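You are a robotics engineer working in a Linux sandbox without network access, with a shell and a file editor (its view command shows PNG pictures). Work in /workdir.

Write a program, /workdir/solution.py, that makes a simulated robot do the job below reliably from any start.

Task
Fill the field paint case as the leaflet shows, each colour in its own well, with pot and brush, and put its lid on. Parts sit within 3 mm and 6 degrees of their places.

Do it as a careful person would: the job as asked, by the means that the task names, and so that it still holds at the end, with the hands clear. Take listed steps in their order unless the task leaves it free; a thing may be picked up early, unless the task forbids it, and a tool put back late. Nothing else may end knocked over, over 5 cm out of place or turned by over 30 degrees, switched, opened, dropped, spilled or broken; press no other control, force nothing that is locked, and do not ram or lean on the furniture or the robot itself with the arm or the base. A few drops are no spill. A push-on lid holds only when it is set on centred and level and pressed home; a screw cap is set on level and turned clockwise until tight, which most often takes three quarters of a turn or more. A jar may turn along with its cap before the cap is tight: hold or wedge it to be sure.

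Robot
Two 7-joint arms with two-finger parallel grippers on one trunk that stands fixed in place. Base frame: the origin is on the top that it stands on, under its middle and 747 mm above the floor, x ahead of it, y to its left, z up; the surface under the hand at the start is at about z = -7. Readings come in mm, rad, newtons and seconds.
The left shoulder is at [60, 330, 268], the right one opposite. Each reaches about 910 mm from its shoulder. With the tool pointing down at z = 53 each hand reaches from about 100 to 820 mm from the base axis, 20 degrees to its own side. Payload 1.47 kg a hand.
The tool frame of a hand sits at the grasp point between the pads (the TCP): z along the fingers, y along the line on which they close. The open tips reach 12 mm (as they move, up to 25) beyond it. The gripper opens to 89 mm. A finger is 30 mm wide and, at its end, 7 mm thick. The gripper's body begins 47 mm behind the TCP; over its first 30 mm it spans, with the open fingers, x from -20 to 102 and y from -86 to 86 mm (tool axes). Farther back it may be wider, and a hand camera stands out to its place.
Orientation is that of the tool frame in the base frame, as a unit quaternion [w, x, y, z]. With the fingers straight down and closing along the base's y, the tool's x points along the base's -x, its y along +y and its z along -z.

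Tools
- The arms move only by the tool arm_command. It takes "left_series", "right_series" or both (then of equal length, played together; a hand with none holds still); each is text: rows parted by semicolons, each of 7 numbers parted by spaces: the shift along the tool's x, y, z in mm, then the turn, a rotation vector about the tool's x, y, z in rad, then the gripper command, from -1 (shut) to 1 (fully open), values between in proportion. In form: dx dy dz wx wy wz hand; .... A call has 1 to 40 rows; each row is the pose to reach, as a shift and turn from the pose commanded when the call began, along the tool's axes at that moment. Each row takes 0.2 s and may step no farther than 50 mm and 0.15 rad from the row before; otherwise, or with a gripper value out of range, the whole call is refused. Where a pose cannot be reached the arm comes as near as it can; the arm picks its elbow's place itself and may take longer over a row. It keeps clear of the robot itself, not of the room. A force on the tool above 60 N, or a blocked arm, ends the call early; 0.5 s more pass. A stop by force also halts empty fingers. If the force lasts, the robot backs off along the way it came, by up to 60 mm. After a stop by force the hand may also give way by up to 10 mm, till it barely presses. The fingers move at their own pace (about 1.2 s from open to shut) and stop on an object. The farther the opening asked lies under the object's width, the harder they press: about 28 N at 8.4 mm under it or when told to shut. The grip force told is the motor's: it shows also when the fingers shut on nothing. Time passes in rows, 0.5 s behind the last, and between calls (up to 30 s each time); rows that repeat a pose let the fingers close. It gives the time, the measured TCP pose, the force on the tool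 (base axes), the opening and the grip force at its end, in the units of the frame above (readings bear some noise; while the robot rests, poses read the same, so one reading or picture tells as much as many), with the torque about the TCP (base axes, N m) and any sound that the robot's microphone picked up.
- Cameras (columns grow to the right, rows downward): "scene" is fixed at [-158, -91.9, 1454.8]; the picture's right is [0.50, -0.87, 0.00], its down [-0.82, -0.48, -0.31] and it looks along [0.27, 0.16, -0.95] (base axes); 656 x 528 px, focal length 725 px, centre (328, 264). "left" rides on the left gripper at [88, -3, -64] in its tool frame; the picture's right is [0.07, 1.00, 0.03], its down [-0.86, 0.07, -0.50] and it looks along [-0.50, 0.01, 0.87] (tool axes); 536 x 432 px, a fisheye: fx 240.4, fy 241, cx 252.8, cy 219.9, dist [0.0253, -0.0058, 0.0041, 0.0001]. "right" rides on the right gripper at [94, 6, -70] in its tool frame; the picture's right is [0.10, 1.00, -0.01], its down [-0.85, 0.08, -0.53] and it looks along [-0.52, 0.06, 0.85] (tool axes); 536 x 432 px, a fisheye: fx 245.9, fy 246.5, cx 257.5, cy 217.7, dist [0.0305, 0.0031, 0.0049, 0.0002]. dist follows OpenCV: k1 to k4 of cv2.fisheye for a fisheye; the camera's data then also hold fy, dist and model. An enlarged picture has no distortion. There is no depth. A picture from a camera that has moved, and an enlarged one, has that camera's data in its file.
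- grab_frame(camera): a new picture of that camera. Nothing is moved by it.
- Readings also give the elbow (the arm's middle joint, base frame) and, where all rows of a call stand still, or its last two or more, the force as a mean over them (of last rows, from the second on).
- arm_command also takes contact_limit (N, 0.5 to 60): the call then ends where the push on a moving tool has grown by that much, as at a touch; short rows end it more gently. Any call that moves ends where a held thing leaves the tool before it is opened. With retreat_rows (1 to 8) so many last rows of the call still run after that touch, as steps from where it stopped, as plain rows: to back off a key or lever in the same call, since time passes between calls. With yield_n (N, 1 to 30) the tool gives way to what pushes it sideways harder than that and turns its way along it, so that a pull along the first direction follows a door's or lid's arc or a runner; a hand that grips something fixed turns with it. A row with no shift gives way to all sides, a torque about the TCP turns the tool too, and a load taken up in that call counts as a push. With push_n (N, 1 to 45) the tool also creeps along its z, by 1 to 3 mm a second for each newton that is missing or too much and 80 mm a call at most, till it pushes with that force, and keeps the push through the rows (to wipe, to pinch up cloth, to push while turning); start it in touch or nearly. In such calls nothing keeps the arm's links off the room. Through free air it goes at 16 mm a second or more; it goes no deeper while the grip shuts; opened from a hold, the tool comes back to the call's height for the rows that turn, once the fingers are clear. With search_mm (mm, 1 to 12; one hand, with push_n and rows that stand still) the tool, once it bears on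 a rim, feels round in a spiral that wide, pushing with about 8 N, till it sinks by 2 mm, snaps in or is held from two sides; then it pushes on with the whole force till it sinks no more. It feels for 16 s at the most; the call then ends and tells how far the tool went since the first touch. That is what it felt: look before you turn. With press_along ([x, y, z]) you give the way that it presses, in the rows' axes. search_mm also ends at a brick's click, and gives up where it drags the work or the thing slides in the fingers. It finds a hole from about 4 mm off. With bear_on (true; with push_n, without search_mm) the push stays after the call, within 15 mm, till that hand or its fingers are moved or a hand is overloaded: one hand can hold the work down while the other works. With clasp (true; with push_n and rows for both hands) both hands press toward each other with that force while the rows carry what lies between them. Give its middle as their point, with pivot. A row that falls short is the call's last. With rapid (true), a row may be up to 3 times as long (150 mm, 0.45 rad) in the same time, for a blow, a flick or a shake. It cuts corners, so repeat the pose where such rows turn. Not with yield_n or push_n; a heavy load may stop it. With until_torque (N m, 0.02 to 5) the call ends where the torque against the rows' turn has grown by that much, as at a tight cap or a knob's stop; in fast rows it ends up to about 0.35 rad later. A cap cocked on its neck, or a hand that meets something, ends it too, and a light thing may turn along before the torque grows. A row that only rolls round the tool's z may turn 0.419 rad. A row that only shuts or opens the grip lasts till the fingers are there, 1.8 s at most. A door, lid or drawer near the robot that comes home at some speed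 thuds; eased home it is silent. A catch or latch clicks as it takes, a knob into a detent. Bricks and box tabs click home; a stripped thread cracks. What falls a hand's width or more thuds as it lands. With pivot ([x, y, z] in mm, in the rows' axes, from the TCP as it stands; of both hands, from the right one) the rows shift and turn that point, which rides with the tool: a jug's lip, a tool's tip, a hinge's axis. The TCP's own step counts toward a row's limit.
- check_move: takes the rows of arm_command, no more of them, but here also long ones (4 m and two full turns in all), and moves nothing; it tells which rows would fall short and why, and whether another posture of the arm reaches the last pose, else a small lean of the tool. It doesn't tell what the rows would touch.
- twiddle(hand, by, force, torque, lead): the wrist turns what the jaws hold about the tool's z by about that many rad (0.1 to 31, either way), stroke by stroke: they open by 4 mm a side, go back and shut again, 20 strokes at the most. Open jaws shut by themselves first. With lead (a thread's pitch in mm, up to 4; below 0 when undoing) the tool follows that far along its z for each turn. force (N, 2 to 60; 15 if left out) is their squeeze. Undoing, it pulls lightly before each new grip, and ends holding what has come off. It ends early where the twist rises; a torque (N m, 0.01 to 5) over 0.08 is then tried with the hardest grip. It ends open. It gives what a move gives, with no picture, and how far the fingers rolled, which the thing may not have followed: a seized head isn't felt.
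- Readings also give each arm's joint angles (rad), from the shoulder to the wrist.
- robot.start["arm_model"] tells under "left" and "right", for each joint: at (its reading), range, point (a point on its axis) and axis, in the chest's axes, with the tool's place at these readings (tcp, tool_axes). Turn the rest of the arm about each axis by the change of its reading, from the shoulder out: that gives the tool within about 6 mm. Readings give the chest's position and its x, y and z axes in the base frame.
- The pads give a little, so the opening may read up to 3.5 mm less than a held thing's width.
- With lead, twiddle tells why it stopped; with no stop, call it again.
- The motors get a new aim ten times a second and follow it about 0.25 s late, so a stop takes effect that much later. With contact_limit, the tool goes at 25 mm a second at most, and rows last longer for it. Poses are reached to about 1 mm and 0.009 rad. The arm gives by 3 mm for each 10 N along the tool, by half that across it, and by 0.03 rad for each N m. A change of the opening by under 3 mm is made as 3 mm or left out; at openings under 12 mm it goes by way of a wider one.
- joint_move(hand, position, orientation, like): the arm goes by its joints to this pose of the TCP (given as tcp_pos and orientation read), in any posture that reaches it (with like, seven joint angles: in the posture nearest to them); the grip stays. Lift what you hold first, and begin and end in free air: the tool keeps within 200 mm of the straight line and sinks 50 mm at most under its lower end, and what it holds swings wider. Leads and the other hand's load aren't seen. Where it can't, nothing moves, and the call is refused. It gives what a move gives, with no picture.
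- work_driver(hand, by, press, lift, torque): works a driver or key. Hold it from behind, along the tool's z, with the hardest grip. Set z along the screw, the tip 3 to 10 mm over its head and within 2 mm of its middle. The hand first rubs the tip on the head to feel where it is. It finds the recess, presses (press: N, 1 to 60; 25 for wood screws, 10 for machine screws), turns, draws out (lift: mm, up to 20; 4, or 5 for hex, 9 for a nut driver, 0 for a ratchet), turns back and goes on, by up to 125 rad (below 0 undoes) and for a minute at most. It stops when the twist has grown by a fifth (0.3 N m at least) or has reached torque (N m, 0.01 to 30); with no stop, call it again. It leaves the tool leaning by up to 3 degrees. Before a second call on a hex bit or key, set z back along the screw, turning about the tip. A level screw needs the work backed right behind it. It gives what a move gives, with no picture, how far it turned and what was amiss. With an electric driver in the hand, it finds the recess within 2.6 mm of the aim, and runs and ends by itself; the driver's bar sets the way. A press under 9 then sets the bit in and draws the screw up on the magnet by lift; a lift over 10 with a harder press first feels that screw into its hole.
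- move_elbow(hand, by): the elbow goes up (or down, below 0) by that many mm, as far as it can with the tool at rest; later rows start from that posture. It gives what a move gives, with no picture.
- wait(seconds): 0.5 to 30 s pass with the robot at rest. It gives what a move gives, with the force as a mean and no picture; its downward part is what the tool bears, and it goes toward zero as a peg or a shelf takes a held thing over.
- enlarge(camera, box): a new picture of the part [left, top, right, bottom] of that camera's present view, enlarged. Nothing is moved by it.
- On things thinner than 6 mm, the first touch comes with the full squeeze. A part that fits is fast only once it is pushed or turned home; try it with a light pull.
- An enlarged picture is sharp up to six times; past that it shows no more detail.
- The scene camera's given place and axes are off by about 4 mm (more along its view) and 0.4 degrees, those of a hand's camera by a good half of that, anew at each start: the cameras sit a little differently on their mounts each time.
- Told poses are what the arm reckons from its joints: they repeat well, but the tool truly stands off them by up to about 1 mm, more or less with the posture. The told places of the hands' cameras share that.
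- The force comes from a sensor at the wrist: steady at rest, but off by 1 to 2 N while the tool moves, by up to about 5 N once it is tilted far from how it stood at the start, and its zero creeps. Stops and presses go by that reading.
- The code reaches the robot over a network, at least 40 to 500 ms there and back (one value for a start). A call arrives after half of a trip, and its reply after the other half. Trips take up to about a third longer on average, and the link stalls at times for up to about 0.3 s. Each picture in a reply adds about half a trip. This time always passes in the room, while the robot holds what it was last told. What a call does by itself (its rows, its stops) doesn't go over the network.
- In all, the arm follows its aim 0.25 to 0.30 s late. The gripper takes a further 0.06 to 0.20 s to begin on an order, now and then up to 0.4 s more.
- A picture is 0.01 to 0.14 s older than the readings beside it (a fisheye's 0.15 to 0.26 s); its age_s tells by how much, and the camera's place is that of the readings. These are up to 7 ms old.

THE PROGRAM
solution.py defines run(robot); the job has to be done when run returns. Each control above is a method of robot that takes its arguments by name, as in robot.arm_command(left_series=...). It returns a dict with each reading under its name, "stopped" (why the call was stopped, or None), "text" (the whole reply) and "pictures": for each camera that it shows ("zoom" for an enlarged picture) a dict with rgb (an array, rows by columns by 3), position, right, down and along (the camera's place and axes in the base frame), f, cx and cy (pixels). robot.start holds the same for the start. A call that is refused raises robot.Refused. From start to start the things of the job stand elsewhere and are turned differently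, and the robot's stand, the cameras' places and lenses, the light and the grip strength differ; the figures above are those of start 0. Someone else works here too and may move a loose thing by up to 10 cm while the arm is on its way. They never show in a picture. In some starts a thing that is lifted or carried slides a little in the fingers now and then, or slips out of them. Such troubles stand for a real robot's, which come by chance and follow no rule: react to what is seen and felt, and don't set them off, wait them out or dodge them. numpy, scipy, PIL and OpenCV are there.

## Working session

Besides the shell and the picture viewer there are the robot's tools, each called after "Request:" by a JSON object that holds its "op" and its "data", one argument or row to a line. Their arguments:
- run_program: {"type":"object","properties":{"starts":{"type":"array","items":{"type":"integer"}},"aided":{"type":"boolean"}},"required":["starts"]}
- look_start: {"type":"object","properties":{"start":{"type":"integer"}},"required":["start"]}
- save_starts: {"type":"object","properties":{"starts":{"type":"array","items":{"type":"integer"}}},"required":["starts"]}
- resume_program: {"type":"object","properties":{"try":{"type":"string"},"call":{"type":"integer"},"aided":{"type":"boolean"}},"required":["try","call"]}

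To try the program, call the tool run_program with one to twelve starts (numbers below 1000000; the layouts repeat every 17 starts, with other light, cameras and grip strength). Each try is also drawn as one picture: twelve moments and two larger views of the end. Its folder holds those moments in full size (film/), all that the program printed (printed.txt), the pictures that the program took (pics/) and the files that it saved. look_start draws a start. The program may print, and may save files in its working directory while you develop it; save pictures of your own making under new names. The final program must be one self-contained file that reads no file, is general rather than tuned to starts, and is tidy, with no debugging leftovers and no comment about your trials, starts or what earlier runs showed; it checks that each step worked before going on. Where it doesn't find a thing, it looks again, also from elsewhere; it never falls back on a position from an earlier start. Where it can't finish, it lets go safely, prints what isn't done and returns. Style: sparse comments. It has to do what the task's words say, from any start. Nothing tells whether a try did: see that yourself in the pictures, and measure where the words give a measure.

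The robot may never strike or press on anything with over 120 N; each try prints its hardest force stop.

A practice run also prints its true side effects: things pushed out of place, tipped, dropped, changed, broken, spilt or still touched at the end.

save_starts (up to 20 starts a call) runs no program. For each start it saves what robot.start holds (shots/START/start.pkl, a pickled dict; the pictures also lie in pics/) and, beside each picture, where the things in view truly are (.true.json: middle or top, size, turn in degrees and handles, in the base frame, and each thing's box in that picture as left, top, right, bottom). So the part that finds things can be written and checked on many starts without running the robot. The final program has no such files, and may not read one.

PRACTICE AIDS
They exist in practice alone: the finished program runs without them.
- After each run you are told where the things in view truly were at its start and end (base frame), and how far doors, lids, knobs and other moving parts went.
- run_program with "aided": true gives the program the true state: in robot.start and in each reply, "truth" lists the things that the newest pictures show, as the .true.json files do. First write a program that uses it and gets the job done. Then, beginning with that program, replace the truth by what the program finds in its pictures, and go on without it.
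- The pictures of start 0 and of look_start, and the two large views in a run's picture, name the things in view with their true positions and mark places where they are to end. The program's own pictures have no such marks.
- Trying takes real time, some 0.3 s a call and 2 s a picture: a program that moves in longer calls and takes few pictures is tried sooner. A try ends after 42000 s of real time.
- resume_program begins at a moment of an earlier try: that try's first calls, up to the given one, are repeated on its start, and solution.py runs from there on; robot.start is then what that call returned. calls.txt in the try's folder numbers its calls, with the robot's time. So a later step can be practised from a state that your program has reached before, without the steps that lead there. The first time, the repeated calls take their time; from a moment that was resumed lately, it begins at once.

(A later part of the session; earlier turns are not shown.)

View /tmp/a.png

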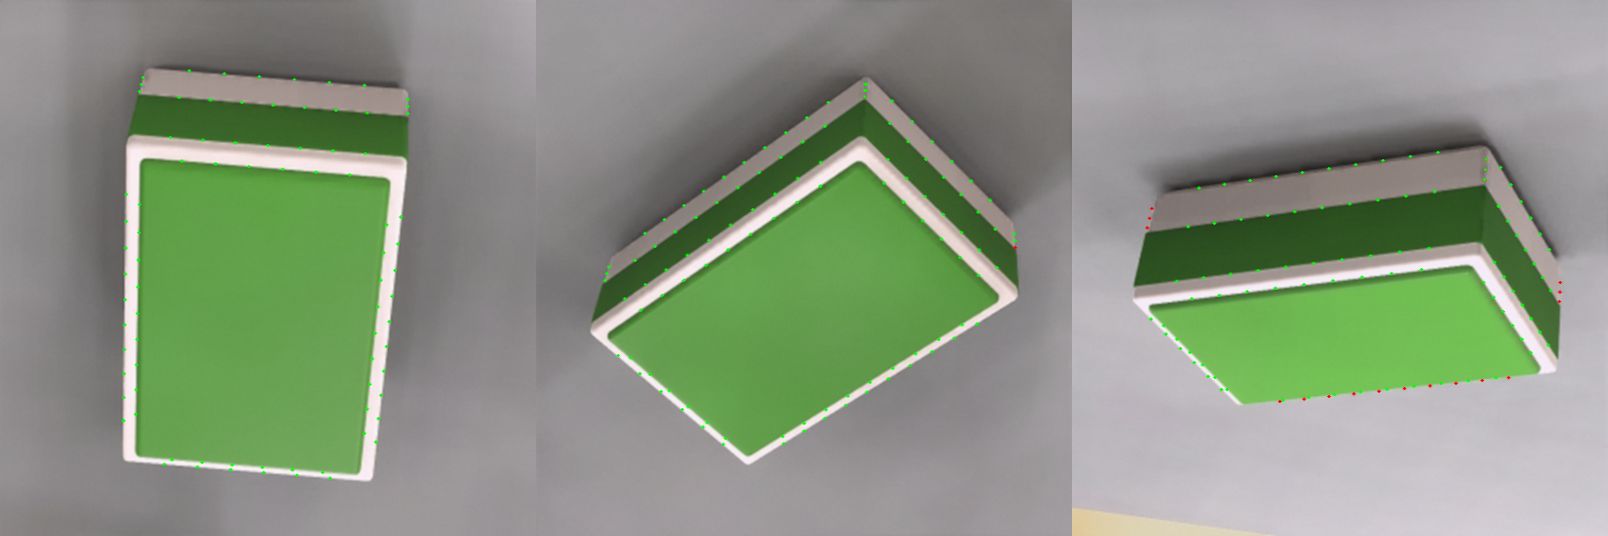

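```bash
cd /workdir; mkdir -p src
cat > src/a_core.py <<'E'
"""Fill the field paint case as its leaflet shows and put the lid on.

Lengths are in mm. Shapes are nominal; their common scale is measured on the case.
"""
import itertools
from functools import cached_property

import cv2
import numpy as np
from scipy.optimize import least_squares, linear_sum_assignment
from scipy.spatial.transform import Rotation

X, Y, Z = np.eye(3)
FINGERS_DOWN = np.diag([-1.0, 1.0, -1.0])
FULL_GAP = 88.8


class Trouble(Exception):
    """A step did not work."""


# ---------------------------------------------------------------- geometry

def turn(vector):
    return cv2.Rodrigues(np.asarray(vector, float))[0]


def about(axis, degrees):
    return turn(axis * np.radians(degrees))


def turn_vector(matrix):
    return Rotation.from_matrix(matrix).as_rotvec()


def norm(vectors):
    return np.linalg.norm(vectors, axis=-1)


def unit(vectors):
    return vectors / np.maximum(norm(vectors), 1e-9)[..., None]


def wrap(degrees):
    return (degrees + 180) % 360 - 180


def bearing(vector):
    return np.degrees(np.arctan2(vector[1], vector[0]))


def grid(*values):
    return np.array(list(itertools.product(*values)), float)


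def corners(low, high):
    return grid(*zip(low, high))


class Pose:
    def __init__(self, p=(0, 0, 0), R=np.eye(3)):
        self.p, self.R = np.array(p, float), R

    def __call__(self, points):
        return np.asarray(points, float) @ self.R.T + self.p

    def __matmul__(self, other):
        return Pose(self(other.p), self.R @ other.R)

    def __add__(self, shift):
        return Pose(self.p + shift, self.R)

    @property
    def inv(self):
        return Pose(-self.p @ self.R, self.R.T)

    @property
    def yaw(self):
        return bearing(self.R[:, 1]) - 90

    @property
    def tilt(self):
        return np.degrees(np.arccos(np.clip(self.R[2, 2], -1, 1)))

    def levelled(self):
        return Pose(self.p, about(Z, self.yaw))

    def spun(self, degrees):
        return Pose(self.p, self.R @ about(Z, degrees))

    def backed(self, length):
        return self + -length * self.R[:, 2]

    def at_height(self, z):
        return Pose([*self.p[:2], z], self.R)

    def apart(self, other):
        """Distance in mm and angle in degrees."""
        return norm(other.p - self.p), np.degrees(norm(turn_vector(self.R.T @ other.R)))

    def near(self, other, mm, degrees):
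        length, angle = self.apart(other)
        return length <= mm and angle <= degrees

    def toward(self, other, part):
        return Pose(self.p + part * (other.p - self.p), self.R @ turn(part * turn_vector(self.R.T @ other.R)))


def steps(start, goals, mm=40.0, degrees=8.0):
    path = []
    for goal in goals:
        length, angle = start.apart(goal)
        count = max(1, int(np.ceil(max(length / mm, angle / degrees))))
        path += [start.toward(goal, (k + 1) / count) for k in range(count)]
        start = goal
    return path


def tip_reach(gap):
    """How far the finger tips stand beyond the TCP; they swing on 55 mm links."""
    return np.sqrt(55.0 ** 2 - (35.5 - (FULL_GAP - gap) / 2) ** 2) - 30.0


def finger_boxes(gap):
    tip, half = tip_reach(gap), gap / 2
    boxes = []
    for side in (-1, 1):
        for width, thick, back, front in ((15, 7, 18, 0), (15, 11, 38, 18), (16, 20, 52, 38), (17, 34, 75, 52)):
            inner, outer = sorted((side * half, side * (half + thick)))
            boxes.append(([-width, inner, tip - back], [width, outer, tip - front]))
    return boxes


HAND_BOXES = [([-21, -55, -80], [21, 55, -47]), ([-38, -58, -150], [38, 58, -80])]
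CAMERA_BOXES = [([74, -24, -104], [122, 24, -56]), ([30, -10, -135], [80, 10, -80])]
WRIST_BOXES = [([-42, -42, -290], [42, 42, -150])]


E
cat > src/b_view.py <<'E'
# ---------------------------------------------------------------- pictures and outlines

class View:
    """An enlarged (pinhole) picture with the camera's and the tool's pose."""

    def __init__(self, picture, camera, tool):
        self.rgb = cv2.GaussianBlur(np.asarray(picture["rgb"], np.float32), (0, 0), 0.7)
        self.camera, self.tool, self.f = camera, tool, picture["f"]
        self.centre = np.array([picture["cx"], picture["cy"]]) - 0.5
        self.hidden = np.zeros(self.rgb.shape[:2], np.uint8)

    @cached_property
    def white(self):
        return self.rgb.min(2)

    @cached_property
    def blue(self):
        return self.rgb[..., 2] - 0.92 * self.rgb[..., 0]

    @cached_property
    def red(self):
        return self.rgb[..., 0] - 1.3 * self.rgb[..., 1]

    @cached_property
    def warm(self):
        return 200 * (self.rgb[..., 0] - self.rgb[..., 2]) / (self.rgb[..., 0] + self.rgb[..., 2] + 20)

    def project(self, points, camera=None):
        local = (camera or self.camera).inv(points)
        return local[..., :2] / np.maximum(local[..., 2:], 1.0) * self.f + self.centre

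    def rays(self, pixels):
        flat = (np.asarray(pixels, float) - self.centre) / self.f
        return np.concatenate([flat, np.ones_like(flat[..., :1])], -1) @ self.camera.R.T

    def on_level(self, pixels, z):
        rays = self.rays(pixels)
        return self.camera.p + rays * (z - self.camera.p[2]) / np.minimum(rays[..., 2:], -0.05)

    def density(self, points):
        """Pixels per mm at these points."""
        return self.f / np.maximum(self.camera.inv(points)[..., 2], 20.0)

    def hide(self, points, margin=2.0):
        hull = cv2.convexHull(np.clip(self.project(points), -4000, 4000).astype(np.int32))
        cv2.fillConvexPoly(self.hidden, hull, 1)
        cv2.polylines(self.hidden, [hull], True, 1, max(1, int(2 * margin * self.density(points.mean(0)))))

    def shows(self, pixels):
        at = np.round(pixels).astype(int)
        inside = np.clip(at, 0, np.array(self.hidden.shape[::-1]) - 1)
        return (at == inside).all(-1) & (self.hidden[inside[..., 1], inside[..., 0]] == 0)

    def colours(self, points):
        pixels = self.project(points)
        return sample(self.rgb, pixels[None])[0][self.shows(pixels)]


def sample(image, pixels):
    pixels = pixels.astype(np.float32)
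    return cv2.remap(image, pixels[..., 0], pixels[..., 1], cv2.INTER_LINEAR, borderMode=cv2.BORDER_REPLICATE)


def rectangle(size, centre=(0, 0), step=3.0, trim=1.5):
    """Points along a level rectangle, each with its outward normal."""
    half = np.array([*size, 0]) / 2
    for out in (X, Y, -X, -Y):
        along = np.cross(Z, out)
        length = abs(half @ along) - trim
        for t in np.linspace(-length, length, max(2, int(2 * length / step) + 1)):
            yield np.array([*centre, 0]) + out * half + t * along, out


def circle(radius, centre=(0, 0), count=36):
    for k in range(count):
        out = about(Z, 360 * k / count) @ X
        yield np.array([*centre, 0]) + radius * out, out


FREE = (30, 30, 30, 40, 40, 40)
LEVEL = (30, 30, 30, 0.01, 0.01, 40)
RESTING = (30, 30, 0.01, 0.01, 0.01, 40)


class Outline:
    """The edges of a thing, as steps in one feature of the picture."""

    def __init__(self, feature, scale, contrast=5.0):
        self.feature, self.scale, self.contrast, self.rows = feature, scale, contrast, []

    def add(self, point, along, rise, *faces):
        """The feature grows toward rise; each face (normal, least cosine) has to look at the camera."""
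        faces = [*faces, (Z, -2), (Z, -2)][:2]
        self.rows.append(np.hstack([point * self.scale, along, rise, *faces[0], *faces[1]]))

    def level_edge(self, point, out, z, rise, *faces):
        self.add(point + z * Z, np.cross(Z, out), rise, *faces)

    def wall(self, ring, facing, rise, z_seen, z_unseen):
        """An upright wall bounds the feature at one height if it is seen, else at another."""
        for point, out in ring:
            self.level_edge(point, out, z_seen, rise * out, (facing * out, 0))
            self.level_edge(point, out, z_unseen, rise * out, (-facing * out, 0))

    @cached_property
    def table(self):
        return np.array(self.rows)

    def visible(self, eye):
        rows = self.table
        look = unit(eye - rows[:, :3])
        rows = rows[((look * rows[:, 9:12]).sum(1) > rows[:, 12]) & ((look * rows[:, 13:16]).sum(1) > rows[:, 16])]
        return rows[:, :3], rows[:, 3:6], rows[:, 6:9]

    def match(self, view, pose, reach):
        """Model points, the edge pixels found for them, the edges' normals, and how many were sought."""
        points, along, rise = self.visible(pose.inv(view.camera.p))
        pixels = view.project(pose(points))
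        shown = view.shows(pixels)
        points, along, rise, pixels = points[shown], along[shown], rise[shown], pixels[shown]
        if not len(points):
            return points, pixels, pixels, 0
        normals = unit(view.project(pose(points + 0.1 * along)) - pixels)[:, ::-1] * [-1, 1]
        normals *= np.sign(((view.project(pose(points + 0.1 * rise)) - pixels) * normals).sum(1))[:, None]
        span = np.clip(reach * view.density(pose(points)), 1.6, 60)[:, None]
        offsets = np.arange(-np.ceil(span.max()) - 2, np.ceil(span.max()) + 2.1, 0.5)
        lines = pixels[:, None] + offsets[:, None] * normals[:, None]
        beside = 1.5 * normals[:, None, ::-1] * [-1, 1]
        values = sum(sample(getattr(view, self.feature), lines + k * beside) for k in (-1, 0, 1)) / 3
        slope = values[:, 4:] - values[:, :-4]
        before, here, after, offsets = slope[:, :-2], slope[:, 1:-1], slope[:, 2:], offsets[3:-3]
        peak = (here >= before) & (here > after) & (here > self.contrast) & (abs(offsets) <= span)
        worth = here * (peak & view.shows(lines[:, 3:-3])) * (1 - 0.5 * (offsets / span) ** 2)
        best = np.arange(len(points)), worth.argmax(1)
        bend = np.minimum(before[best] - 2 * here[best] + after[best], -1e-6)
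        shift = offsets[best[1]] + 0.25 * (before[best] - after[best]) / bend
        found = worth[best] > 0
        return points[found], (pixels + shift[:, None] * normals)[found], normals[found], len(points)

    def fit(self, views, guess, reaches, give=FREE, fewest=20):
        """The pose that lays the edges on the pictures, and the share of them that is borne out.

        give tells how freely the pose may leave the guess: mm along, degrees about the base axes.
        """
        pose = guess
        stiffness = np.diag(1 / np.r_[give[:3], np.radians(give[3:])] ** 2)
        for reach in reaches:
            matches = [(view, *self.match(view, pose, reach)) for view in views]
            if sum(len(match[1]) for match in matches) < fewest:
                return guess, 0.0
            for _ in range(4):
                misses, slopes, pixel = map(np.concatenate, zip(*(edge_misses(pose, *m[:4]) for m in matches)))
                weights = 1 / (1 + (misses / np.maximum(reach / 4, 0.4 * pixel)) ** 2)
                drift = np.r_[pose.p - guess.p, cv2.Rodrigues(pose.R @ guess.R.T)[0].ravel()]
                change = -np.linalg.solve((slopes.T * weights) @ slopes + stiffness,
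                                          slopes.T @ (weights * misses) + stiffness @ drift)
                pose = Pose(pose.p + change[:3], turn(change[3:]) @ pose.R)
        close = (abs(misses) < 0.4 * reaches[-1] + 0.5 * pixel).sum()
        return pose, close / sum(match[4] for match in matches) * (close >= fewest)


def edge_misses(pose, view, points, pixels, normals):
    """Misses across the edges in mm, their slopes by shift and turn, and the size of a pixel."""
    world = pose(points)
    projected = view.project(world)
    pixel = 1 / view.density(world)
    depthward = -((projected - view.centre) * normals).sum(1) / view.f
    push = np.c_[normals, depthward] @ view.camera.R.T
    return ((projected - pixels) * normals).sum(1) * pixel, np.c_[push, np.cross(world - pose.p, push)], pixel


E
cat > src/c_arm.py <<'E'
# ---------------------------------------------------------------- the arms

def camera_pose(picture):
    axes = np.array([picture["right"], picture["down"], picture["along"]], float).T
    return Pose(picture["position"], Rotation.from_matrix(axes).as_matrix())


class Arm:
    def __init__(self, robot, name):
        self.robot, self.name = robot, name
        model, chest = robot.start["arm_model"][name], np.array(robot.start["chest position"])
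        self.rest, self.limits = np.array(model["at"]), np.array(model["range"])
        self.pivots, self.axes = np.array(model["point"]) + chest, unit(np.array(model["axis"]))
        self.shoulder, self.sense = self.pivots[0], np.sign(self.axes[0, 2])
        self.read(robot.start)
        self.rest_pose = self.aim = self.pose
        self.opening = FULL_GAP
        self.lens = robot.start["pictures"][name]
        self.told_mount = self.mount = self.pose.inv @ camera_pose(self.lens)

    def read(self, reply):
        w, *xyz = reply[self.name + "_orientation"]
        self.pose = Pose(reply[self.name + "_tcp_pos"], Rotation.from_quat([*xyz, w]).as_matrix())
        self.joints = np.array(reply[self.name + "_joint angles"])
        self.force = np.array(reply[self.name + "_force"])
        self.gap = reply[self.name + "_finger_gap"]

    def forward(self, joints):
        """Tool pose, joint pivots and joint axes at these angles."""
        frame, pivots, axes = Pose(), [], []
        for pivot, axis, angle in zip(self.pivots, self.axes, joints - self.rest):
            pivots.append(frame(pivot))
            axes.append(frame.R @ axis)
            R = turn(axis * angle)
            frame = frame @ Pose(pivot - R @ pivot, R)
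        return frame @ self.rest_pose, np.array(pivots), np.array(axes)

    def outward(self, point):
        """The tool's yaw that keeps the wrist mid-range, with the camera away from the shoulder."""
        return bearing(point - self.shoulder) + 180

    def solve(self, goal, margin=0.06):
        """Joint angles for this tool pose with the elbow up, or None."""
        heading = bearing(goal.backed(250).p - self.shoulder)
        roll = wrap(heading + 180 - goal.yaw)
        joints = np.array([self.sense * np.radians(heading), 0, 0, 2.3, 0, 0.85, self.sense * np.radians(roll)])
        moving = [0, 1, 3, 4, 5, 6]
        for _ in range(25):
            pose, pivots, axes = self.forward(joints)
            miss = np.r_[(goal.p - pose.p) / 300, turn_vector(goal.R @ pose.R.T)]
            if norm(miss) < 1e-3:
                joints[6] = np.radians(wrap(np.degrees(joints[6])))
                inside = (joints > self.limits[:, 0] + margin) & (joints < self.limits[:, 1] - margin)
                return joints if inside.all() and abs(joints[6]) < 2.85 and joints[3] > 0.5 else None
            slopes = np.c_[np.cross(axes, pose.p - pivots) / 300, axes][moving].T
            change = np.linalg.solve(slopes.T @ slopes + 1e-3 * np.eye(6), slopes.T @ miss)
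            joints[moving] += change / max(1.0, abs(change).max() / 0.5)
        return None

    def series(self, path):
        grip = np.clip(2 * self.opening / FULL_GAP - 1, -1, 1)
        rows = [self.aim.inv @ pose for pose in path]
        text = ";".join(" ".join(f"{v:.5f}" for v in (*row.p, *turn_vector(row.R), grip)) for row in rows)
        return {self.name + "_series": text}

    def play(self, path, **options):
        """Run these rows; gives why they were stopped, or None."""
        while path:
            count = 1
            while count < min(len(path), 40) and self.aim.apart(path[count])[1] < 160:
                count += 1
            rows, path = path[:count], path[count:]
            reply = self.robot.arm_command(**self.series(rows), **options)
            self.read(reply)
            stopped = reply["stopped"]
            if stopped and "row's line" in stopped:
                line = [self.aim] + steps(self.aim, rows, 0.2, 1.0)
                self.aim = min(line, key=lambda pose: norm(pose.p - self.pose.p))
            elif stopped or "push_n" in options or not self.pose.near(rows[-1], 4 + 0.4 * norm(self.force), 3):
                self.aim = self.pose
                stopped = stopped or (None if "push_n" in options else "fell short")
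            else:
                self.aim = rows[-1]
            if stopped:
                return stopped
        return None

    def move(self, *goals, mm=40.0, degrees=8.0, rest=0, **options):
        return self.play(steps(self.aim, goals, mm, degrees) + [goals[-1]] * rest, **options)

    def grip(self, opening):
        self.opening = float(np.clip(opening, 0, FULL_GAP))
        return self.play([self.aim])

    def can_follow(self, path):
        """Whether the arm gets along these poses, clear of the robot itself."""
        path = path[::-1][::int(np.ceil(len(path) / 40))][::-1]
        try:
            return "fall short" not in self.robot.check_move(**self.series(path))["text"]
        except self.robot.Refused:
            return False

    def swing(self, goal):
        """Go by the joints, through free air; tells whether the arm got there."""
        joints = self.solve(goal)
        if joints is None:
            return False
        x, y, z, w = Rotation.from_matrix(goal.R).as_quat().tolist()
        try:
            self.read(self.robot.joint_move(hand=self.name, position=goal.p.tolist(),
                                            orientation=[w, x, y, z], like=joints.tolist()))
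        except self.robot.Refused:
            return False
        arrived = self.pose.near(goal, 4, 2)
        self.aim = goal if arrived else self.pose
        return arrived

    def viewpoint(self, target, distance, yaw, pitch=0.0, slant=22.0):
        """The tool pose whose camera has the target at this distance, slant degrees off the tool's axis."""
        R = about(Z, yaw) @ FINGERS_DOWN @ about(Y, pitch)
        return Pose(target - R @ (self.mount.p + distance * about(Y, -slant) @ Z), R)

    def fisheye(self, flat):
        radius = np.maximum(norm(flat), 1e-9)[:, None]
        angle = np.arctan(radius)
        bent = angle * (1 + sum(k * angle ** (2 * n + 2) for n, k in enumerate(self.lens["dist"])))
        return flat * bent / radius * [self.lens["f"], self.lens["fy"]] + [self.lens["cx"], self.lens["cy"]]

    def look(self, points, mask_fingers=True):
        """An enlarged picture that takes in these points, as far as the camera sees them."""
        local = (self.pose @ self.mount).inv(points)
        flat = np.clip(local[:, :2] / np.maximum(local[:, 2:], 1.0), [-1.3, -1.1], [1.3, 0.9])
        middle = (flat.min(0) + flat.max(0)) / 2
        half = np.maximum(np.ptp(flat, axis=0) / 2, 0.2)
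        return self.picture(middle - half, middle + half, mask_fingers)

    def picture(self, low, high, mask_fingers=True):
        a, b, c, d = self.fisheye(corners(low, high))
        rows, columns = self.lens["rgb"].shape[:2]
        box = max(a[0], b[0], 0), max(a[1], c[1], 0), min(c[0], d[0], columns), min(b[1], d[1], rows)
        picture = self.robot.enlarge(camera=self.name, box=[int(round(v)) for v in box])["pictures"]["zoom"]
        tool = camera_pose(picture) @ self.told_mount.inv
        view = View(picture, tool @ self.mount, tool)
        if mask_fingers:
            for box in finger_boxes(self.gap) + HAND_BOXES[:1]:
                view.hide(tool(corners(*box)), 3.0)
        return view


E
cat > src/d_shapes.py <<'E'
# ---------------------------------------------------------------- the shapes

# Case frame: origin on the white insert, x toward the pot's well, y toward the first row.
CASE_OUTER, CASE_INNER = (246.0, 155.2), (236.8, 146.0)
CASE_TOP, CASE_FOOT, WELL_DEPTH = 17.6, 8.7, 3.4
WELL_SIZE = (21.05, 32.2)
WELLS = [(-97.58 + 26.52 * k, y) for y in (40.81, -9.28) for k in range(6)]
SLOT, SLOT_SIZE = (-31.56, -50.0), (125.2, 11.66)
POT_WELL = (84.24, 15.25)
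BOARD_SIZE, BOARD_THICK = (757.0, 312.5), 10.5
# Pans, pot and brush have their origin in the middle; the brush's x runs to its tip.
PAN_SIZE, CAKE_SIZE = (20.8, 32.05, 11.85), (18.75, 29.95)
BAND_LOW, BAND_HIGH, PAN_RIM = -1.45, 4.0, 5.2
POT_RADIUS, POT_BORE, POT_HEIGHT = 18.9, 16.0, 20.0
BRUSH_SIZE, FERRULE = (123.0, 11.3, 11.3), 20.8
# Lid frame: origin on top of the frame, under the knob.
LID_THICK, LID_FOOT = 4.3, 10.0
WINDOW_SIZE, WINDOW_X = (92.95, 127.15), 62.48
KNOB_SIZE = (15.1, 41.35, 19.0)


def case_outline(scale, filled=()):
    """Filled holds the seats (their places) whose edges are covered."""
    outline = Outline("blue", scale)
    holes = {well: rectangle(WELL_SIZE, well, 4) for well in WELLS}
    holes[SLOT], holes[POT_WELL] = rectangle(SLOT_SIZE, SLOT, 4), circle(POT_RADIUS, POT_WELL)
    for place, ring in holes.items():
        if place not in filled:
            outline.wall(ring, -1, -1, -WELL_DEPTH, 0)
    outline.wall(rectangle(CASE_INNER, step=5, trim=12), -1, 1, 0, CASE_TOP)
    for point, out in rectangle(CASE_OUTER, step=5, trim=5):
        outline.level_edge(point, out, CASE_TOP, -out, (-out, 0))
        outline.level_edge(point, out, 1 - CASE_FOOT, -out, (out, 0))
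    return outline


def lid_outline(scale):
    outline = Outline("blue", scale)
    outline.wall(rectangle(CASE_OUTER, step=5, trim=5), 1, -1, -LID_THICK, 0)
    for side in (-1, 1):
        outline.wall(rectangle(WINDOW_SIZE, (side * WINDOW_X, 0), 5, 3), -1, 1, -0.5, 0)
    return outline


def board_outline(scale):
    outline = Outline("warm", scale, 3.0)
    for point, out in rectangle(BOARD_SIZE, step=8, trim=5):
        outline.level_edge(point, out, 0, out)
    return outline


def pan_outline(scale):
    outline = Outline("white", scale, 4.0)
    half = np.array(PAN_SIZE) / 2
    bottom = 0.3 - half[2]
    for point, out in rectangle(CAKE_SIZE, step=2):
        outline.level_edge(point, out, PAN_RIM, out, (Z, 0.2), (out, -0.3))
        outline.level_edge(point, out, PAN_RIM + 0.35, out, (Z + 0.75 * out, 0), (-out, 0.3))
    for point, out in rectangle(PAN_SIZE[:2], step=2):
        outline.level_edge(point - 0.05 * out, out, PAN_RIM, -out, (Z + 0.75 * out, 0), (-out, 0))
        outline.level_edge(point, out, PAN_RIM, -Z, (-Z, 0), (out, 0.4))
        outline.level_edge(point + 0.2 * out, out, BAND_HIGH, Z - out, (Z, 0.5), (out, 0))
        outline.level_edge(point + 0.2 * out, out, BAND_HIGH, Z, (-Z, -0.5), (out, 0.4))
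        outline.level_edge(point + 0.2 * out, out, BAND_LOW, -Z, (out, 0.3))
        outline.level_edge(point, out, bottom, Z, (Z, 0), (out, 0.6))
        outline.level_edge(point, out, bottom, -out, (-Z, 0.2), (-out, 0))
    for out, side in itertools.product((X, Y, -X, -Y), (-1, 1)):
        end = side * np.cross(Z, out)
        for z in np.linspace(bottom + 0.8, BAND_LOW - 0.8, 3):
            outline.add((out + end) * half + z * Z, Z, -end, (out, 0.6), (-end, 0))
    return outline


E
cat > dev/tail.py <<'E'


# ---- dev recorder
import pickle as _pk, time as _tm
np.set_printoptions(precision=2, suppress=True, linewidth=170)
class Rec:
    def __init__(s, robot):
        s._r = robot; s.start = robot.start; s.Refused = robot.Refused; s.log = []; s.truth = {}; s.t = 0; s._t(robot.start)
    def _t(s, r):
        for t in r.get('truth') or []: s.truth[t['name']] = t
        s.t = r.get('t', s.t)
    def __getattr__(s, n):
        f = getattr(s._r, n)
        def g(**k):
            try: r = f(**k)
            except s.Refused as e:
                s.log.append((n, k, str(e))); print('   #%d REFUSED %s: %s' % (len(s.log), n, e)); raise
            s.log.append((n, k, {a: ({c: {x: y for x, y in p.items() if x != 'rgb'} for c, p in b.items()} if a == 'pictures' else b) for a, b in r.items()})); s._t(r)
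            if r.get('stopped') and 'as was asked' not in r['stopped']: print('   #%d t=%.0f STOP %s' % (len(s.log), s.t, r['stopped'][:150]))
            return r
        return g
_run = run
def run(robot):
    global REC
    REC = Rec(robot); t = _tm.time()
    try: _run(REC)
    finally:
        _pk.dump((dict(robot.start), REC.log), open('log.pkl', 'wb')); print('real %.0f s, cpu %.0f s' % (_tm.time() - t, _tm.process_time()))
E
cat > dev/exp1.py <<'E'
def calibrate(views, poses, mount, scale):
    outline = case_outline(1.0)
    matches = [outline.match(v, p, 1.0)[:3] for v, p in zip(views, poses)]
    first = poses[0]
    def unpack(x):
        return mount @ Pose(x[:3], turn(x[3:6] / 100)), Pose(first.p + x[6:9], about(Z, first.yaw + x[9])), scale or 1 + x[10] / 100
    def misses(x):
        m, case, s = unpack(x)
        rows = [((v.project(case(s * p), v.tool @ m) - px) * n).sum(1) / v.density(first.p) for v, (p, px, n) in zip(views, matches)]
        return np.concatenate(rows + [0.03 * x])
    r = least_squares(misses, np.zeros(11), loss='soft_l1', f_scale=0.2)
    print('calib', r.x, np.median(abs(r.fun)))
    return unpack(r.x)
def rel(a, b):
    d = a.inv @ b; return np.r_[d.p, np.degrees(turn_vector(d.R))]
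def run(robot):
    arm = Arm(robot, 'right')
    case = Pose([326, -90, 18], about(Z, -79)); box = corners([-128, -82, 0], [128, 82, 18])
    views, poses = [], []
    for dist, yaw, pitch in ((190, -75, 0), (280, 0, 0), (190, 0, -28), (190, 0, 8), (190, 75, 0)):
        assert arm.swing(arm.viewpoint(case.p, dist, arm.outward(case.p) + yaw, pitch))
        arm.play([arm.aim]); v = arm.look(case(box))
        p, q = case_outline(1.0).fit([v], case, (8, 4, 2, 1)); print(rel(case, p), q); views.append(v); poses.append(p)
    arm.mount, case, s = calibrate(views, poses, arm.mount, None)
    down = Pose(R=about(Z, -90) @ FINGERS_DOWN)
    arm.opening = 14
    t = case @ Pose([75, -40, tip_reach(14)]) @ down
    arm.move(t + 60 * Z, t + 8 * Z); print(arm.move(t + -5 * Z, mm=1.5, contact_limit=3)); print('touch', arm.pose.p - t.p, arm.aim.p - t.p, arm.force, arm.gap)
    arm.move(t + 100 * Z)
    PO = pan_outline(s); pbox = corners([-20, -25, -6], [20, 25, 6])
    pan = Pose([364, -342, 15], about(Z, 222))
    arm.grip(46)
    G = Pose([0, 0, tip_reach(32) - 1.0], FINGERS_DOWN)
    arm.swing((pan @ G) + 90 * Z); arm.move((pan @ G) + 30 * Z, rest=1)
    pan, q = PO.fit([arm.look(pan(pbox))], pan, (3, 1.5, .7, .4)); print('pan', pan.p, pan.yaw, pan.tilt, q)
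    pan = pan.levelled()
    arm.move(pan @ G, contact_limit=6); arm.grip(22); print(arm.gap, arm.force)
    arm.move(arm.aim + 100 * Z)
    well = case @ Pose([*np.multiply(WELLS[8], s), s * (PAN_SIZE[2] / 2 - WELL_DEPTH)])
    W = case.inv @ well
    print('yaw', (well @ G).yaw)
    if arm.solve(well @ G) is None or abs(arm.solve(well @ G)[6]) > 1.6: W = W.spun(180)
    arm.swing((case @ W @ G) + 100 * Z)
    held = G.inv
    def hover():
        nonlocal case, held
        arm.move((case @ W @ held.inv) + 14 * Z, rest=1)
        v = arm.look((arm.pose @ held)(pbox), False); p, q = PO.fit([v], v.tool @ held, (2, 1, .5, .4)); held = v.tool.inv @ p
        v = arm.look(case(box)); v.hide(p(corners([-11, -16, -6], [11, 16, 6])))
        c, q2 = case_outline(s).fit([v], case, (4, 2, 1, .6), LEVEL)
        print('   held', rel(G.inv, held), '%.2f' % q, 'case', rel(case, c), '%.2f' % q2); case = c
        return case @ W
    def state(w): return '%s F %s' % (rel(w, arm.pose @ held), arm.force)
    for dx, dy in ((0, 0), (0, 0), (0.5, 0), (-0.5, 0), (1, 0), (-1, 0), (0, .6), (0, -.6), (0, 1.2), (0, -1.2), (1.5,1.5)):
        w = hover(); t = w @ Pose([dx, dy, 0]) @ held.inv
        arm.move(t + 5 * Z); a = state(w)
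        arm.move(t + -3 * Z, mm=1.5, contact_limit=8); print(dx, dy, a, '->', state(w))
        if (w.inv @ arm.pose @ held).p[2] > 1.5:
            t0 = robot.t; arm.play([arm.aim] * 2, push_n=10, search_mm=2); print('  search', state(w), robot.t - t0, robot.log[-1][2]['stopped'], robot.log[-1][2]['text'].split('\n')[0], robot.log[-1][2]['text'].split('\n')[-1])
        arm.move(arm.aim + 8 * Z)
    hover()
E
cat src/[a-d]*.py dev/exp1.py dev/tail.py > solution.py
```

```text
(no output)
```

Request:
{"op": "run_program", "data": {
  "starts": [13]
}}

```text
start 13: the program ran to its end; ended at 245 s after 102 calls; force stops 0; side effects: large pan green is still touched; picture: runs/008_start13/film.png
truly, at the start (base frame, mm): large yellow paint pan middle [340.0, 212.0, 15.0], turned -11.0 degrees; large orange paint pan middle [361.0, -422.0, 15.0], turned -48.0 degrees; large red paint pan middle [218.0, 215.0, 15.0], turned -30.0 degrees; large pink paint pan middle [229.0, -302.0, 5.0], turned -82.0 degrees; large purple paint pan middle [234.0, -244.0, 5.0], turned -90.0 degrees; large blue paint pan middle [124.0, -6.0, 5.0], turned 102.0 degrees; large teal paint pan middle [334.0, 278.0, 10.0], turned -136.0 degrees; large green paint pan middle [364.0, -342.0, 15.0], turned -138.0 degrees; large beige paint pan middle [210.0, -63.0, 5.0], turned -159.0 degrees; large brown paint pan middle [242.0, 83.0, 15.0], turned -144.0 degrees; large grey paint pan middle [331.0, -283.0, 15.0], turned 31.0 degrees; large black paint pan middle [188.0, 249.0, 5.0], turned -89.0 degrees; steel water pot middle [464.0, 165.0, 19.0], turned -179.0 degrees; red travel brush middle [436.0, 37.0, 21.0], turned -79.0 degrees; paint case lid middle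 [517.0, -349.0, 24.0], turned 108.0 degrees; field paint case middle [326.0, -90.0, 23.0], turned -79.0 degrees
truly, at the end (base frame, mm): large yellow paint pan middle [340.0, 213.0, 15.0], turned -11.0 degrees; large orange paint pan middle [361.0, -422.0, 15.0], turned -48.0 degrees; large red paint pan middle [218.0, 215.0, 15.0], turned -30.0 degrees; large pink paint pan middle [229.0, -302.0, 5.0], turned -82.0 degrees; large purple paint pan middle [234.0, -244.0, 5.0], turned -90.0 degrees; large blue paint pan middle [124.0, -6.0, 5.0], turned 102.0 degrees; large teal paint pan middle [334.0, 284.0, 5.0], turned -135.0 degrees; large green paint pan middle [294.0, -64.0, 31.0], turned -73.0 degrees; large beige paint pan middle [210.0, -63.0, 5.0], turned -159.0 degrees; large brown paint pan middle [242.0, 83.0, 15.0], turned -144.0 degrees; large grey paint pan middle [331.0, -282.0, 15.0], turned 31.0 degrees; large black paint pan middle [188.0, 249.0, 5.0], turned -89.0 degrees; steel water pot middle [464.0, 165.0, 19.0], turned -179.0 degrees; red travel brush middle [436.0, 37.0, 21.0], turned -79.0 degrees; paint case lid middle [516.0, -349.0, 24.0], turned 108.0 degrees; field paint case middle [315.0, -105.0, 23.0], turned -73.0 degrees
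 [ 0.7  -0.78 -0.14 -0.05 -0.17  1.07] F [0.  0.  0.9]
   held [ 0.8  -0.23  0.09  0.55 -0.25 -0.25] 0.84 case [-0.08 -0.4   0.16  0.   -0.    0.15] 0.88
1 0 [ 2.2  -1.83  4.85 -0.09 -0.17  0.74] F [ 0.1  0.2 -0.2] -> [ 0.92 -0.85 -0.36  0.09 -0.02  0.74] F [1.1 2.  0.3]
   held [ 0.85 -0.24  0.18  0.36 -0.29 -0.24] 0.84 case [ 0.64 -0.73 -0.07  0.   -0.    0.26] 0.87
-1 0 [ 1.05 -1.64  4.51 -0.35 -0.11  1.06] F [ 0.1  0.2 -0.5] -> [ 0.45 -1.25  2.71 -0.28 -0.2   1.06] F [ 0.  -0.2  0.3]
  search [ 0.82 -1.09 -1.09  0.   -0.56  1.06] F [ 1.7 -0.6  7.4] 17.5 None t: 138.0 chest axes: [[1.0, 0.0, 0.0001], [0.0, 1.0, 0.0], [-0.0001, 0.0, 1.0]]
   held [ 0.89 -0.22  0.41  0.57 -0.21 -0.18] 0.84 case [ 0.69 -2.1  -0.28  0.   -0.    0.55] 0.88
0 0.6 [ 0.28  1.46  4.92 -0.07 -0.13  0.01] F [ 0.1  0.1 -0.4] -> [-0.16  0.95  3.32 -0.07 -0.13 -0.08] F [-0.9 -0.4  0.7]
  search [ 0.53  0.83 -0.37 -0.73 -0.21  0.33] F [-1.7  1.5  4.3] 17.5 None t: 162.0 chest axes: [[1.0, 0.0, 0.0001], [0.0, 1.0, 0.0], [-0.0001, 0.0, 1.0]]
   held [ 0.7  -0.18  0.94  0.98 -0.09 -0.36] 0.84 case [ 0.91  0.79  0.17  0.   -0.    0.39] 0.88
0 -0.6 [ 0.86 -0.12  5.28  0.43  0.07  0.01] F [-0.1 -0.2 -0.6] -> [ 0.38 -0.07  0.28  0.5  -0.02  0.01] F [-0.4 -0.5  1. ]
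   held [ 0.73 -0.18  0.94  0.92 -0.13 -0.35] 0.84 case [-0.18 -0.05 -0.07  0.   -0.   -0.02] 0.88
0 1.2 [0.21 1.78 4.25 0.37 0.03 0.04] F [-0.2 -0.1 -0.6] -> [-0.17  2.29  3.75  0.37  0.03  0.04] F [-0.2  0.   0.8]
  search [ 1.99 -3.99 -0.35  0.19 -0.1   1.51] F [-0.7  3.   6.6] 17.5 None t: 193.0 chest axes: [[1.0, 0.0, 0.0001], [0.0, 1.0, 0.0], [-0.0001, 0.0, 1.0]]
   held [ 0.83 -0.18  1.18  0.94 -0.19 -0.11] 0.84 case [ 3.84 -4.93  0.01  0.   -0.    1.27] 0.90
0 -1.2 [-0.18 -0.22  5.89  0.13 -0.08  0.15] F [ 0.1 -0.1 -0.5] -> [-0.18  0.51  2.79  0.13 -0.08  0.15] F [ 0.1 -0.9  1.2]
  search [ 0.5  -0.29 -0.31  0.89 -0.52 -0.83] F [-2.7 -0.7  7.5] 17.5 None t: 217.2 chest axes: [[1.0, 0.0, 0.0001], [0.0, 1.0, 0.0], [-0.0001, 0.0, 1.0]]
   held [ 0.98 -0.23  1.2   0.51 -0.16 -0.16] 0.84 case [ 0.48 -0.25  0.21  0.   -0.    0.06] 0.84
1.5 1.5 [ 1.54  1.75  3.3  -0.06 -0.15  0.78] F [-0.1  0.5  2. ] -> [ 1.59  1.4   3.4  -0.15 -0.22  0.87] F [-0.6  0.6  1.4]
  search [ 1.32 -1.38 -0.71  0.63  0.08  0.94] F [-1.4  2.6  6.1] 17.5 None t: 241.0 chest axes: [[1.0, 0.0, 0.0001], [0.0, 1.0, 0.0], [-0.0001, 0.0, 1.0]]
   held [ 0.95 -0.22  1.38  0.78 -0.18 -0.2 ] 0.84 case [ 1.91 -1.8  -0.06  0.   -0.    0.78] 0.87
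real 397 s, cpu 3 s
```

```bash
cd /workdir; head -24 runs/008_start13/printed.txt | sed 's/chest axes.*//; s/  */ /g'
```

```text
[-1.06 -1.85 -2.33 -0.2 -0.08 -0.19] 0.9629629629629629
[ 0.94 -1.26 -2.11 0.01 -0.04 -0.2 ] 0.9279661016949152
[ 1.17 -2.09 -1.36 -0.07 -0.17 -0.16] 0.9336158192090396
[ 0.78 -1.35 -2.26 0.18 -0.04 -0.23] 0.9840348330914369
[ 1.12 0.29 -2.28 0.19 0.05 -0.22] 0.9838235294117647
calib [-0.04 -0.47 -2.64 -0.02 -0.17 -0.04 1.55 -0.52 1.7 -0.06 0.24] 0.13576510020185928
stopped in row 7 (right hand): the force on the tool changed by as much as was asked; the commanded pose now lies on the row's line, as far along as the tool got
touch [0.28 0.08 0.86] [0. 0. 0.78] [-0.2 0.3 0.3] 14.0
pan [ 364.34 -341.18 16.28] -138.5500818134317 0.8680956810466256 1.0
32.0 [-0.6 0.4 0. ]
yaw -79.24614032754661
 held [ 0.84 -0.26 -0.95 0.04 -0.27 -0.18] 0.86 case [-0.08 -0.16 0.16 0. -0. 0.01] 0.86
0 0 [ 0.04 0.29 4.95 -0.04 -0.18 -0.24] F [-0.3 -0.1 -0.4] -> [ 0.41 0.12 2.75 -0.04 -0.18 -0.24] F [-0.6 -0.8 1. ]
 search [ 4.21 0.14 -0.65 0.2 -0.28 1.71] F [ 6.6 -2. 7.8] 17.700000000000003 None t: 69.2 
 held [ 0.77 -0.21 -0.61 0.19 -0.28 -0.3 ] 0.84 case [ 3. -2.85 0.14 0. -0. 1.96] 0.91
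0 0 [ 0.35 0.09 5.64 -0.05 -0.17 -0.27] F [-0.2 0.2 -0.1] -> [ 0.44 0.2 2.24 0.04 -0.1 -0.27] F [-0.3 -0.2 0.4]
 search [ 0.96 0.16 -0.95 -0.33 -0.55 -1.1 ] F [-1.4 0.9 6.8] 17.5 None t: 93.3 
 held [ 0.83 -0.24 -0.22 0.44 -0.18 -0.23] 0.86 case [ 0.74 -0.33 -0. 0. -0. 0.22] 0.85
0.5 0 [ 1.12 -0.86 2.44 -0.2 -0.1 0.96] F [0.9 0.9 1.1] -> [ 1.08 -0.54 -0.46 -0.2 -0.1 0.96] F [0.5 1.1 1. ]
 held [ 0.85 -0.23 -0.04 0.43 -0.23 -0.23] 0.84 case [ 0.55 -0.82 -0.05 0. -0. 0.3 ] 0.87
-0.5 0 [ 0.85 -1.98 4.77 -0.37 -0.13 1.07] F [-0.4 0.3 -0.3] -> [ 0.7 -0.78 -0.14 -0.05 -0.17 1.07] F [0. 0. 0.9]
 held [ 0.8 -0.23 0.09 0.55 -0.25 -0.25] 0.84 case [-0.08 -0.4 0.16 0. -0. 0.15] 0.88
1 0 [ 2.2 -1.83 4.85 -0.09 -0.17 0.74] F [ 0.1 0.2 -0.2] -> [ 0.92 -0.85 -0.36 0.09 -0.02 0.74] F [1.1 2. 0.3]
 held [ 0.85 -0.24 0.18 0.36 -0.29 -0.24] 0.84 case [ 0.64 -0.73 -0.07 0. -0. 0.26] 0.87
```

```bash
cd /workdir; python3 - <<'E'
s=open('dev/exp1.py').read()
i=s.index("    for dx, dy in ((0, 0), (0, 0)")
s=s[:i].replace("arm.grip(22)","arm.grip(0)")+'''    for dx, dy in ((0, 0), (0.6, 0), (-0.6, 0), (1.2, 0), (-1.2, 0), (0, .6), (0, -.6), (0, 1.2), (0, -1.2)):
        w = hover(); t = w @ Pose([dx, dy, 0]) @ held.inv
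        arm.move(t + 4.5 * Z); a = state(w)
        arm.move(t + -0.5 * Z, mm=1.2); print('straight', dx, dy, a, '->', state(w))
        arm.move(arm.aim + 8 * Z)
    for k, (dx, dy, yaw) in enumerate(((0, 0, 0), (0.8, 0.8, 0), (0.8, 0.8, 0), (0.8, -.8, 0), (0.8, -.8, 0), (0, 0, 1), (0, 0, -1), (0, 0, 2))):
        w = hover(); w2 = w @ Pose([dx, dy, 0], about(Z, yaw))
        sg = 1 if k % 2 else -1
        c = np.array([sg * 10.4, sg * 16, -5.9]); out = np.array([sg, sg, 0.])
        def at(e, z, part):
            R = turn(part * np.array([-sg * 2.6 / 32, sg * 2.6 / 20.8, 0]))
            return w2 @ Pose(c + e * out + z * Z - R @ c, R) @ held.inv
        arm.move(at(-1.6, 6, 1))
        arm.move(at(-1.6, 1.4, 1), mm=1.5); a = state(w)
        arm.move(at(1.0, 1.4, 1), mm=.8); b = state(w)
        arm.move(at(1.3, 1.4, 0), degrees=1.5); c2 = state(w)
        arm.move(at(0, -0.5, 0), mm=.8); print('corner', sg, dx, dy, yaw, a[a.index('F'):], b[b.index('F'):], c2, '->', state(w))
        arm.move(arm.aim + 8 * Z)
    hover()
'''
open('dev/exp2.py','w').write(s)
E
cat src/[a-d]*.py dev/exp2.py dev/tail.py > solution.py
```

```text
(no output)
```

Request:
{"op": "run_program", "data": {
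  "starts": [13]
}}

```text
start 13: the program ran to its end; ended at 207 s after 155 calls; force stops 0; side effects: large pan green is still touched; picture: runs/009_start13/film.png
truly, at the start (base frame, mm): large yellow paint pan middle [340.0, 212.0, 15.0], turned -11.0 degrees; large orange paint pan middle [361.0, -422.0, 15.0], turned -48.0 degrees; large red paint pan middle [218.0, 215.0, 15.0], turned -30.0 degrees; large pink paint pan middle [229.0, -302.0, 5.0], turned -82.0 degrees; large purple paint pan middle [234.0, -244.0, 5.0], turned -90.0 degrees; large blue paint pan middle [124.0, -6.0, 5.0], turned 102.0 degrees; large teal paint pan middle [334.0, 278.0, 10.0], turned -136.0 degrees; large green paint pan middle [364.0, -342.0, 15.0], turned -138.0 degrees; large beige paint pan middle [210.0, -63.0, 5.0], turned -159.0 degrees; large brown paint pan middle [242.0, 83.0, 15.0], turned -144.0 degrees; large grey paint pan middle [331.0, -283.0, 15.0], turned 31.0 degrees; large black paint pan middle [188.0, 249.0, 5.0], turned -89.0 degrees; steel water pot middle [464.0, 165.0, 19.0], turned -179.0 degrees; red travel brush middle [436.0, 37.0, 21.0], turned -79.0 degrees; paint case lid middle [517.0, -349.0, 24.0], turned 108.0 degrees; field paint case middle [326.0, -90.0, 23.0], turned -79.0 degrees
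truly, at the end (base frame, mm): large yellow paint pan middle [340.0, 212.0, 15.0], turned -11.0 degrees; large orange paint pan middle [361.0, -422.0, 15.0], turned -48.0 degrees; large red paint pan middle [218.0, 215.0, 15.0], turned -30.0 degrees; large pink paint pan middle [229.0, -302.0, 5.0], turned -82.0 degrees; large purple paint pan middle [234.0, -244.0, 5.0], turned -90.0 degrees; large blue paint pan middle [124.0, -6.0, 5.0], turned 102.0 degrees; large teal paint pan middle [334.0, 280.0, 10.0], turned -134.0 degrees; large green paint pan middle [307.0, -48.0, 35.0], turned -79.0 degrees; large beige paint pan middle [210.0, -63.0, 5.0], turned -159.0 degrees; large brown paint pan middle [243.0, 83.0, 15.0], turned -144.0 degrees; large grey paint pan middle [331.0, -283.0, 15.0], turned 31.0 degrees; large black paint pan middle [188.0, 249.0, 5.0], turned -89.0 degrees; steel water pot middle [464.0, 165.0, 19.0], turned -179.0 degrees; red travel brush middle [436.0, 37.0, 21.0], turned -79.0 degrees; paint case lid middle [517.0, -349.0, 24.0], turned 108.0 degrees; field paint case middle [326.0, -91.0, 23.0], turned -79.0 degrees
.05 -0.14  1.47 -0.29  0.6 ] 0.86 case [-0.5   0.24  0.02  0.   -0.    0.03] 0.89
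straight 0 -1.2 [-0.15 -1.52  4.98  0.18 -0.17 -0.07] F [-0.2  0.  -0.7] -> [ 0.31 -0.7   2.38  0.18 -0.17 -0.07] F [-0.7 -2.4  5.6]
   held [ 0.93 -0.07 -0.11  1.44 -0.27  0.65] 0.88 case [ 0.23  0.08 -0.01  0.   -0.   -0.03] 0.88
corner -1 0 0 0 F [ 0.   0.3 -0.3] F [ 1.3 -2.9  0.8] [-0.61 -1.3   1.92 -0.07  0.12  0.01] F [ 3.4 -2.1 -0.8] -> [-0.1  -0.79  0.12 -0.07  0.12  0.01] F [-1.1  0.4  0.4]
   held [ 0.73 -0.3   0.11  0.74 -0.15  0.04] 0.84 case [-1.1  -0.72  0.02  0.   -0.    0.03] 0.90
corner 1 0.8 0.8 0 F [ 0.3  0.4 -0.6] F [-3.5  1.2  0.1] [ 1.95  1.1   2.02 -0.13  0.17 -0.21] F [-3.1  2.4  0. ] -> [ 1.74  0.36  0.32 -0.05  0.09 -0.12] F [ 0.1  0.2 -0.3]
   held [ 0.77 -0.28  0.07  0.68 -0.21 -0.02] 0.84 case [ 0.86  0.99 -0.09  0.   -0.   -0.18] 0.89
corner -1 0.8 0.8 0 F [ 0.   0.2 -0.6] F [ 1.  -1.8 -0.5] [ 0.11 -0.41  1.67  0.28 -0.09 -0.1 ] F [ 0.1 -0.7 -0.1] -> [ 0.71 -0.32  0.07  0.05  0.02  0.06] F [-2.6  1.1 -0.4]
   held [ 0.77 -0.29  0.07  0.71 -0.17  0.02] 0.84 case [-0.17 -0.13 -0.03  0.   -0.   -0.  ] 0.90
corner 1 0.8 -0.8 0 F [-0.2 -0.1 -0.3] F [-1.   2.9 -0.6] [ 1.99  0.24  1.9  -0.09  0.07  0.03] F [-1.4  1.7 -0.5] -> [ 1.23 -0.7  -0.1  -0.01 -0.02  0.1 ] F [ 0.6 -0.7  0.7]
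   held [ 0.96 -0.05 -0.1   1.2  -0.3   0.47] 0.87 case [ 0.77 -0.01 -0.06  0.   -0.    0.1 ] 0.88
corner -1 0.8 -0.8 0 F [-0.1  0.1 -0.4] F [ 2.5 -0.3 -0.4] [-0.16 -1.46  2.29 -0.   -0.1  -0.03] F [ 1.6 -1.1  1.8] -> [ 0.94 -1.54  0.49  0.1   0.14  0.13] F [0.2 2.9 0.3]
   held [ 0.74 -0.3   0.15  0.65 -0.2   0.03] 0.84 case [ 0.19 -1.2   0.32  0.   -0.    0.17] 0.89
corner 1 0 0 1 F [-0.1  0.  -0.4] F [-2.4  0.6  0. ] [1.81 0.93 2.52 0.05 0.36 0.99] F [-1.9  0.4  2.1] -> [ 1.12  0.16 -0.08  0.03  0.2   0.99] F [ 1.5 -0.9 -0.3]
   held [ 0.97 -0.09 -0.05  1.17 -0.31  0.41] 0.89 case [ 0.32  0.45 -0.18  0.   -0.    0.02] 0.88
corner -1 0 0 -1 F [-0.2  0.3 -0.5] F [ 1.7 -2.3  0. ] [-0.33 -1.35  2.6  -0.2  -0.1  -1.02] F [ 0.  -1.   1.6] -> [ 0.05 -0.44 -0.3  -0.04 -0.12 -1.02] F [-1.6  1.5  0.9]
   held [ 0.79 -0.29  0.18  0.78 -0.13  0.09] 0.84 case [-0.47 -0.42 -0.02  0.   -0.   -0.04] 0.90
corner 1 0 0 2 F [ 0.3  0.1 -0.2] F [-2.6  0.3  0. ] [ 1.92  1.21  3.05 -0.18  0.14  1.71] F [-1.5 -0.4  2.3] -> [ 1.18  0.37  2.35 -0.1   0.05  1.71] F [-0.3 -2.8  5.2]
   held [ 0.8  -0.29  0.19  0.75 -0.18  0.04] 0.84 case [ 0.5   0.71 -0.25  0.   -0.   -0.11] 0.88
real 277 s, cpu 4 s
```

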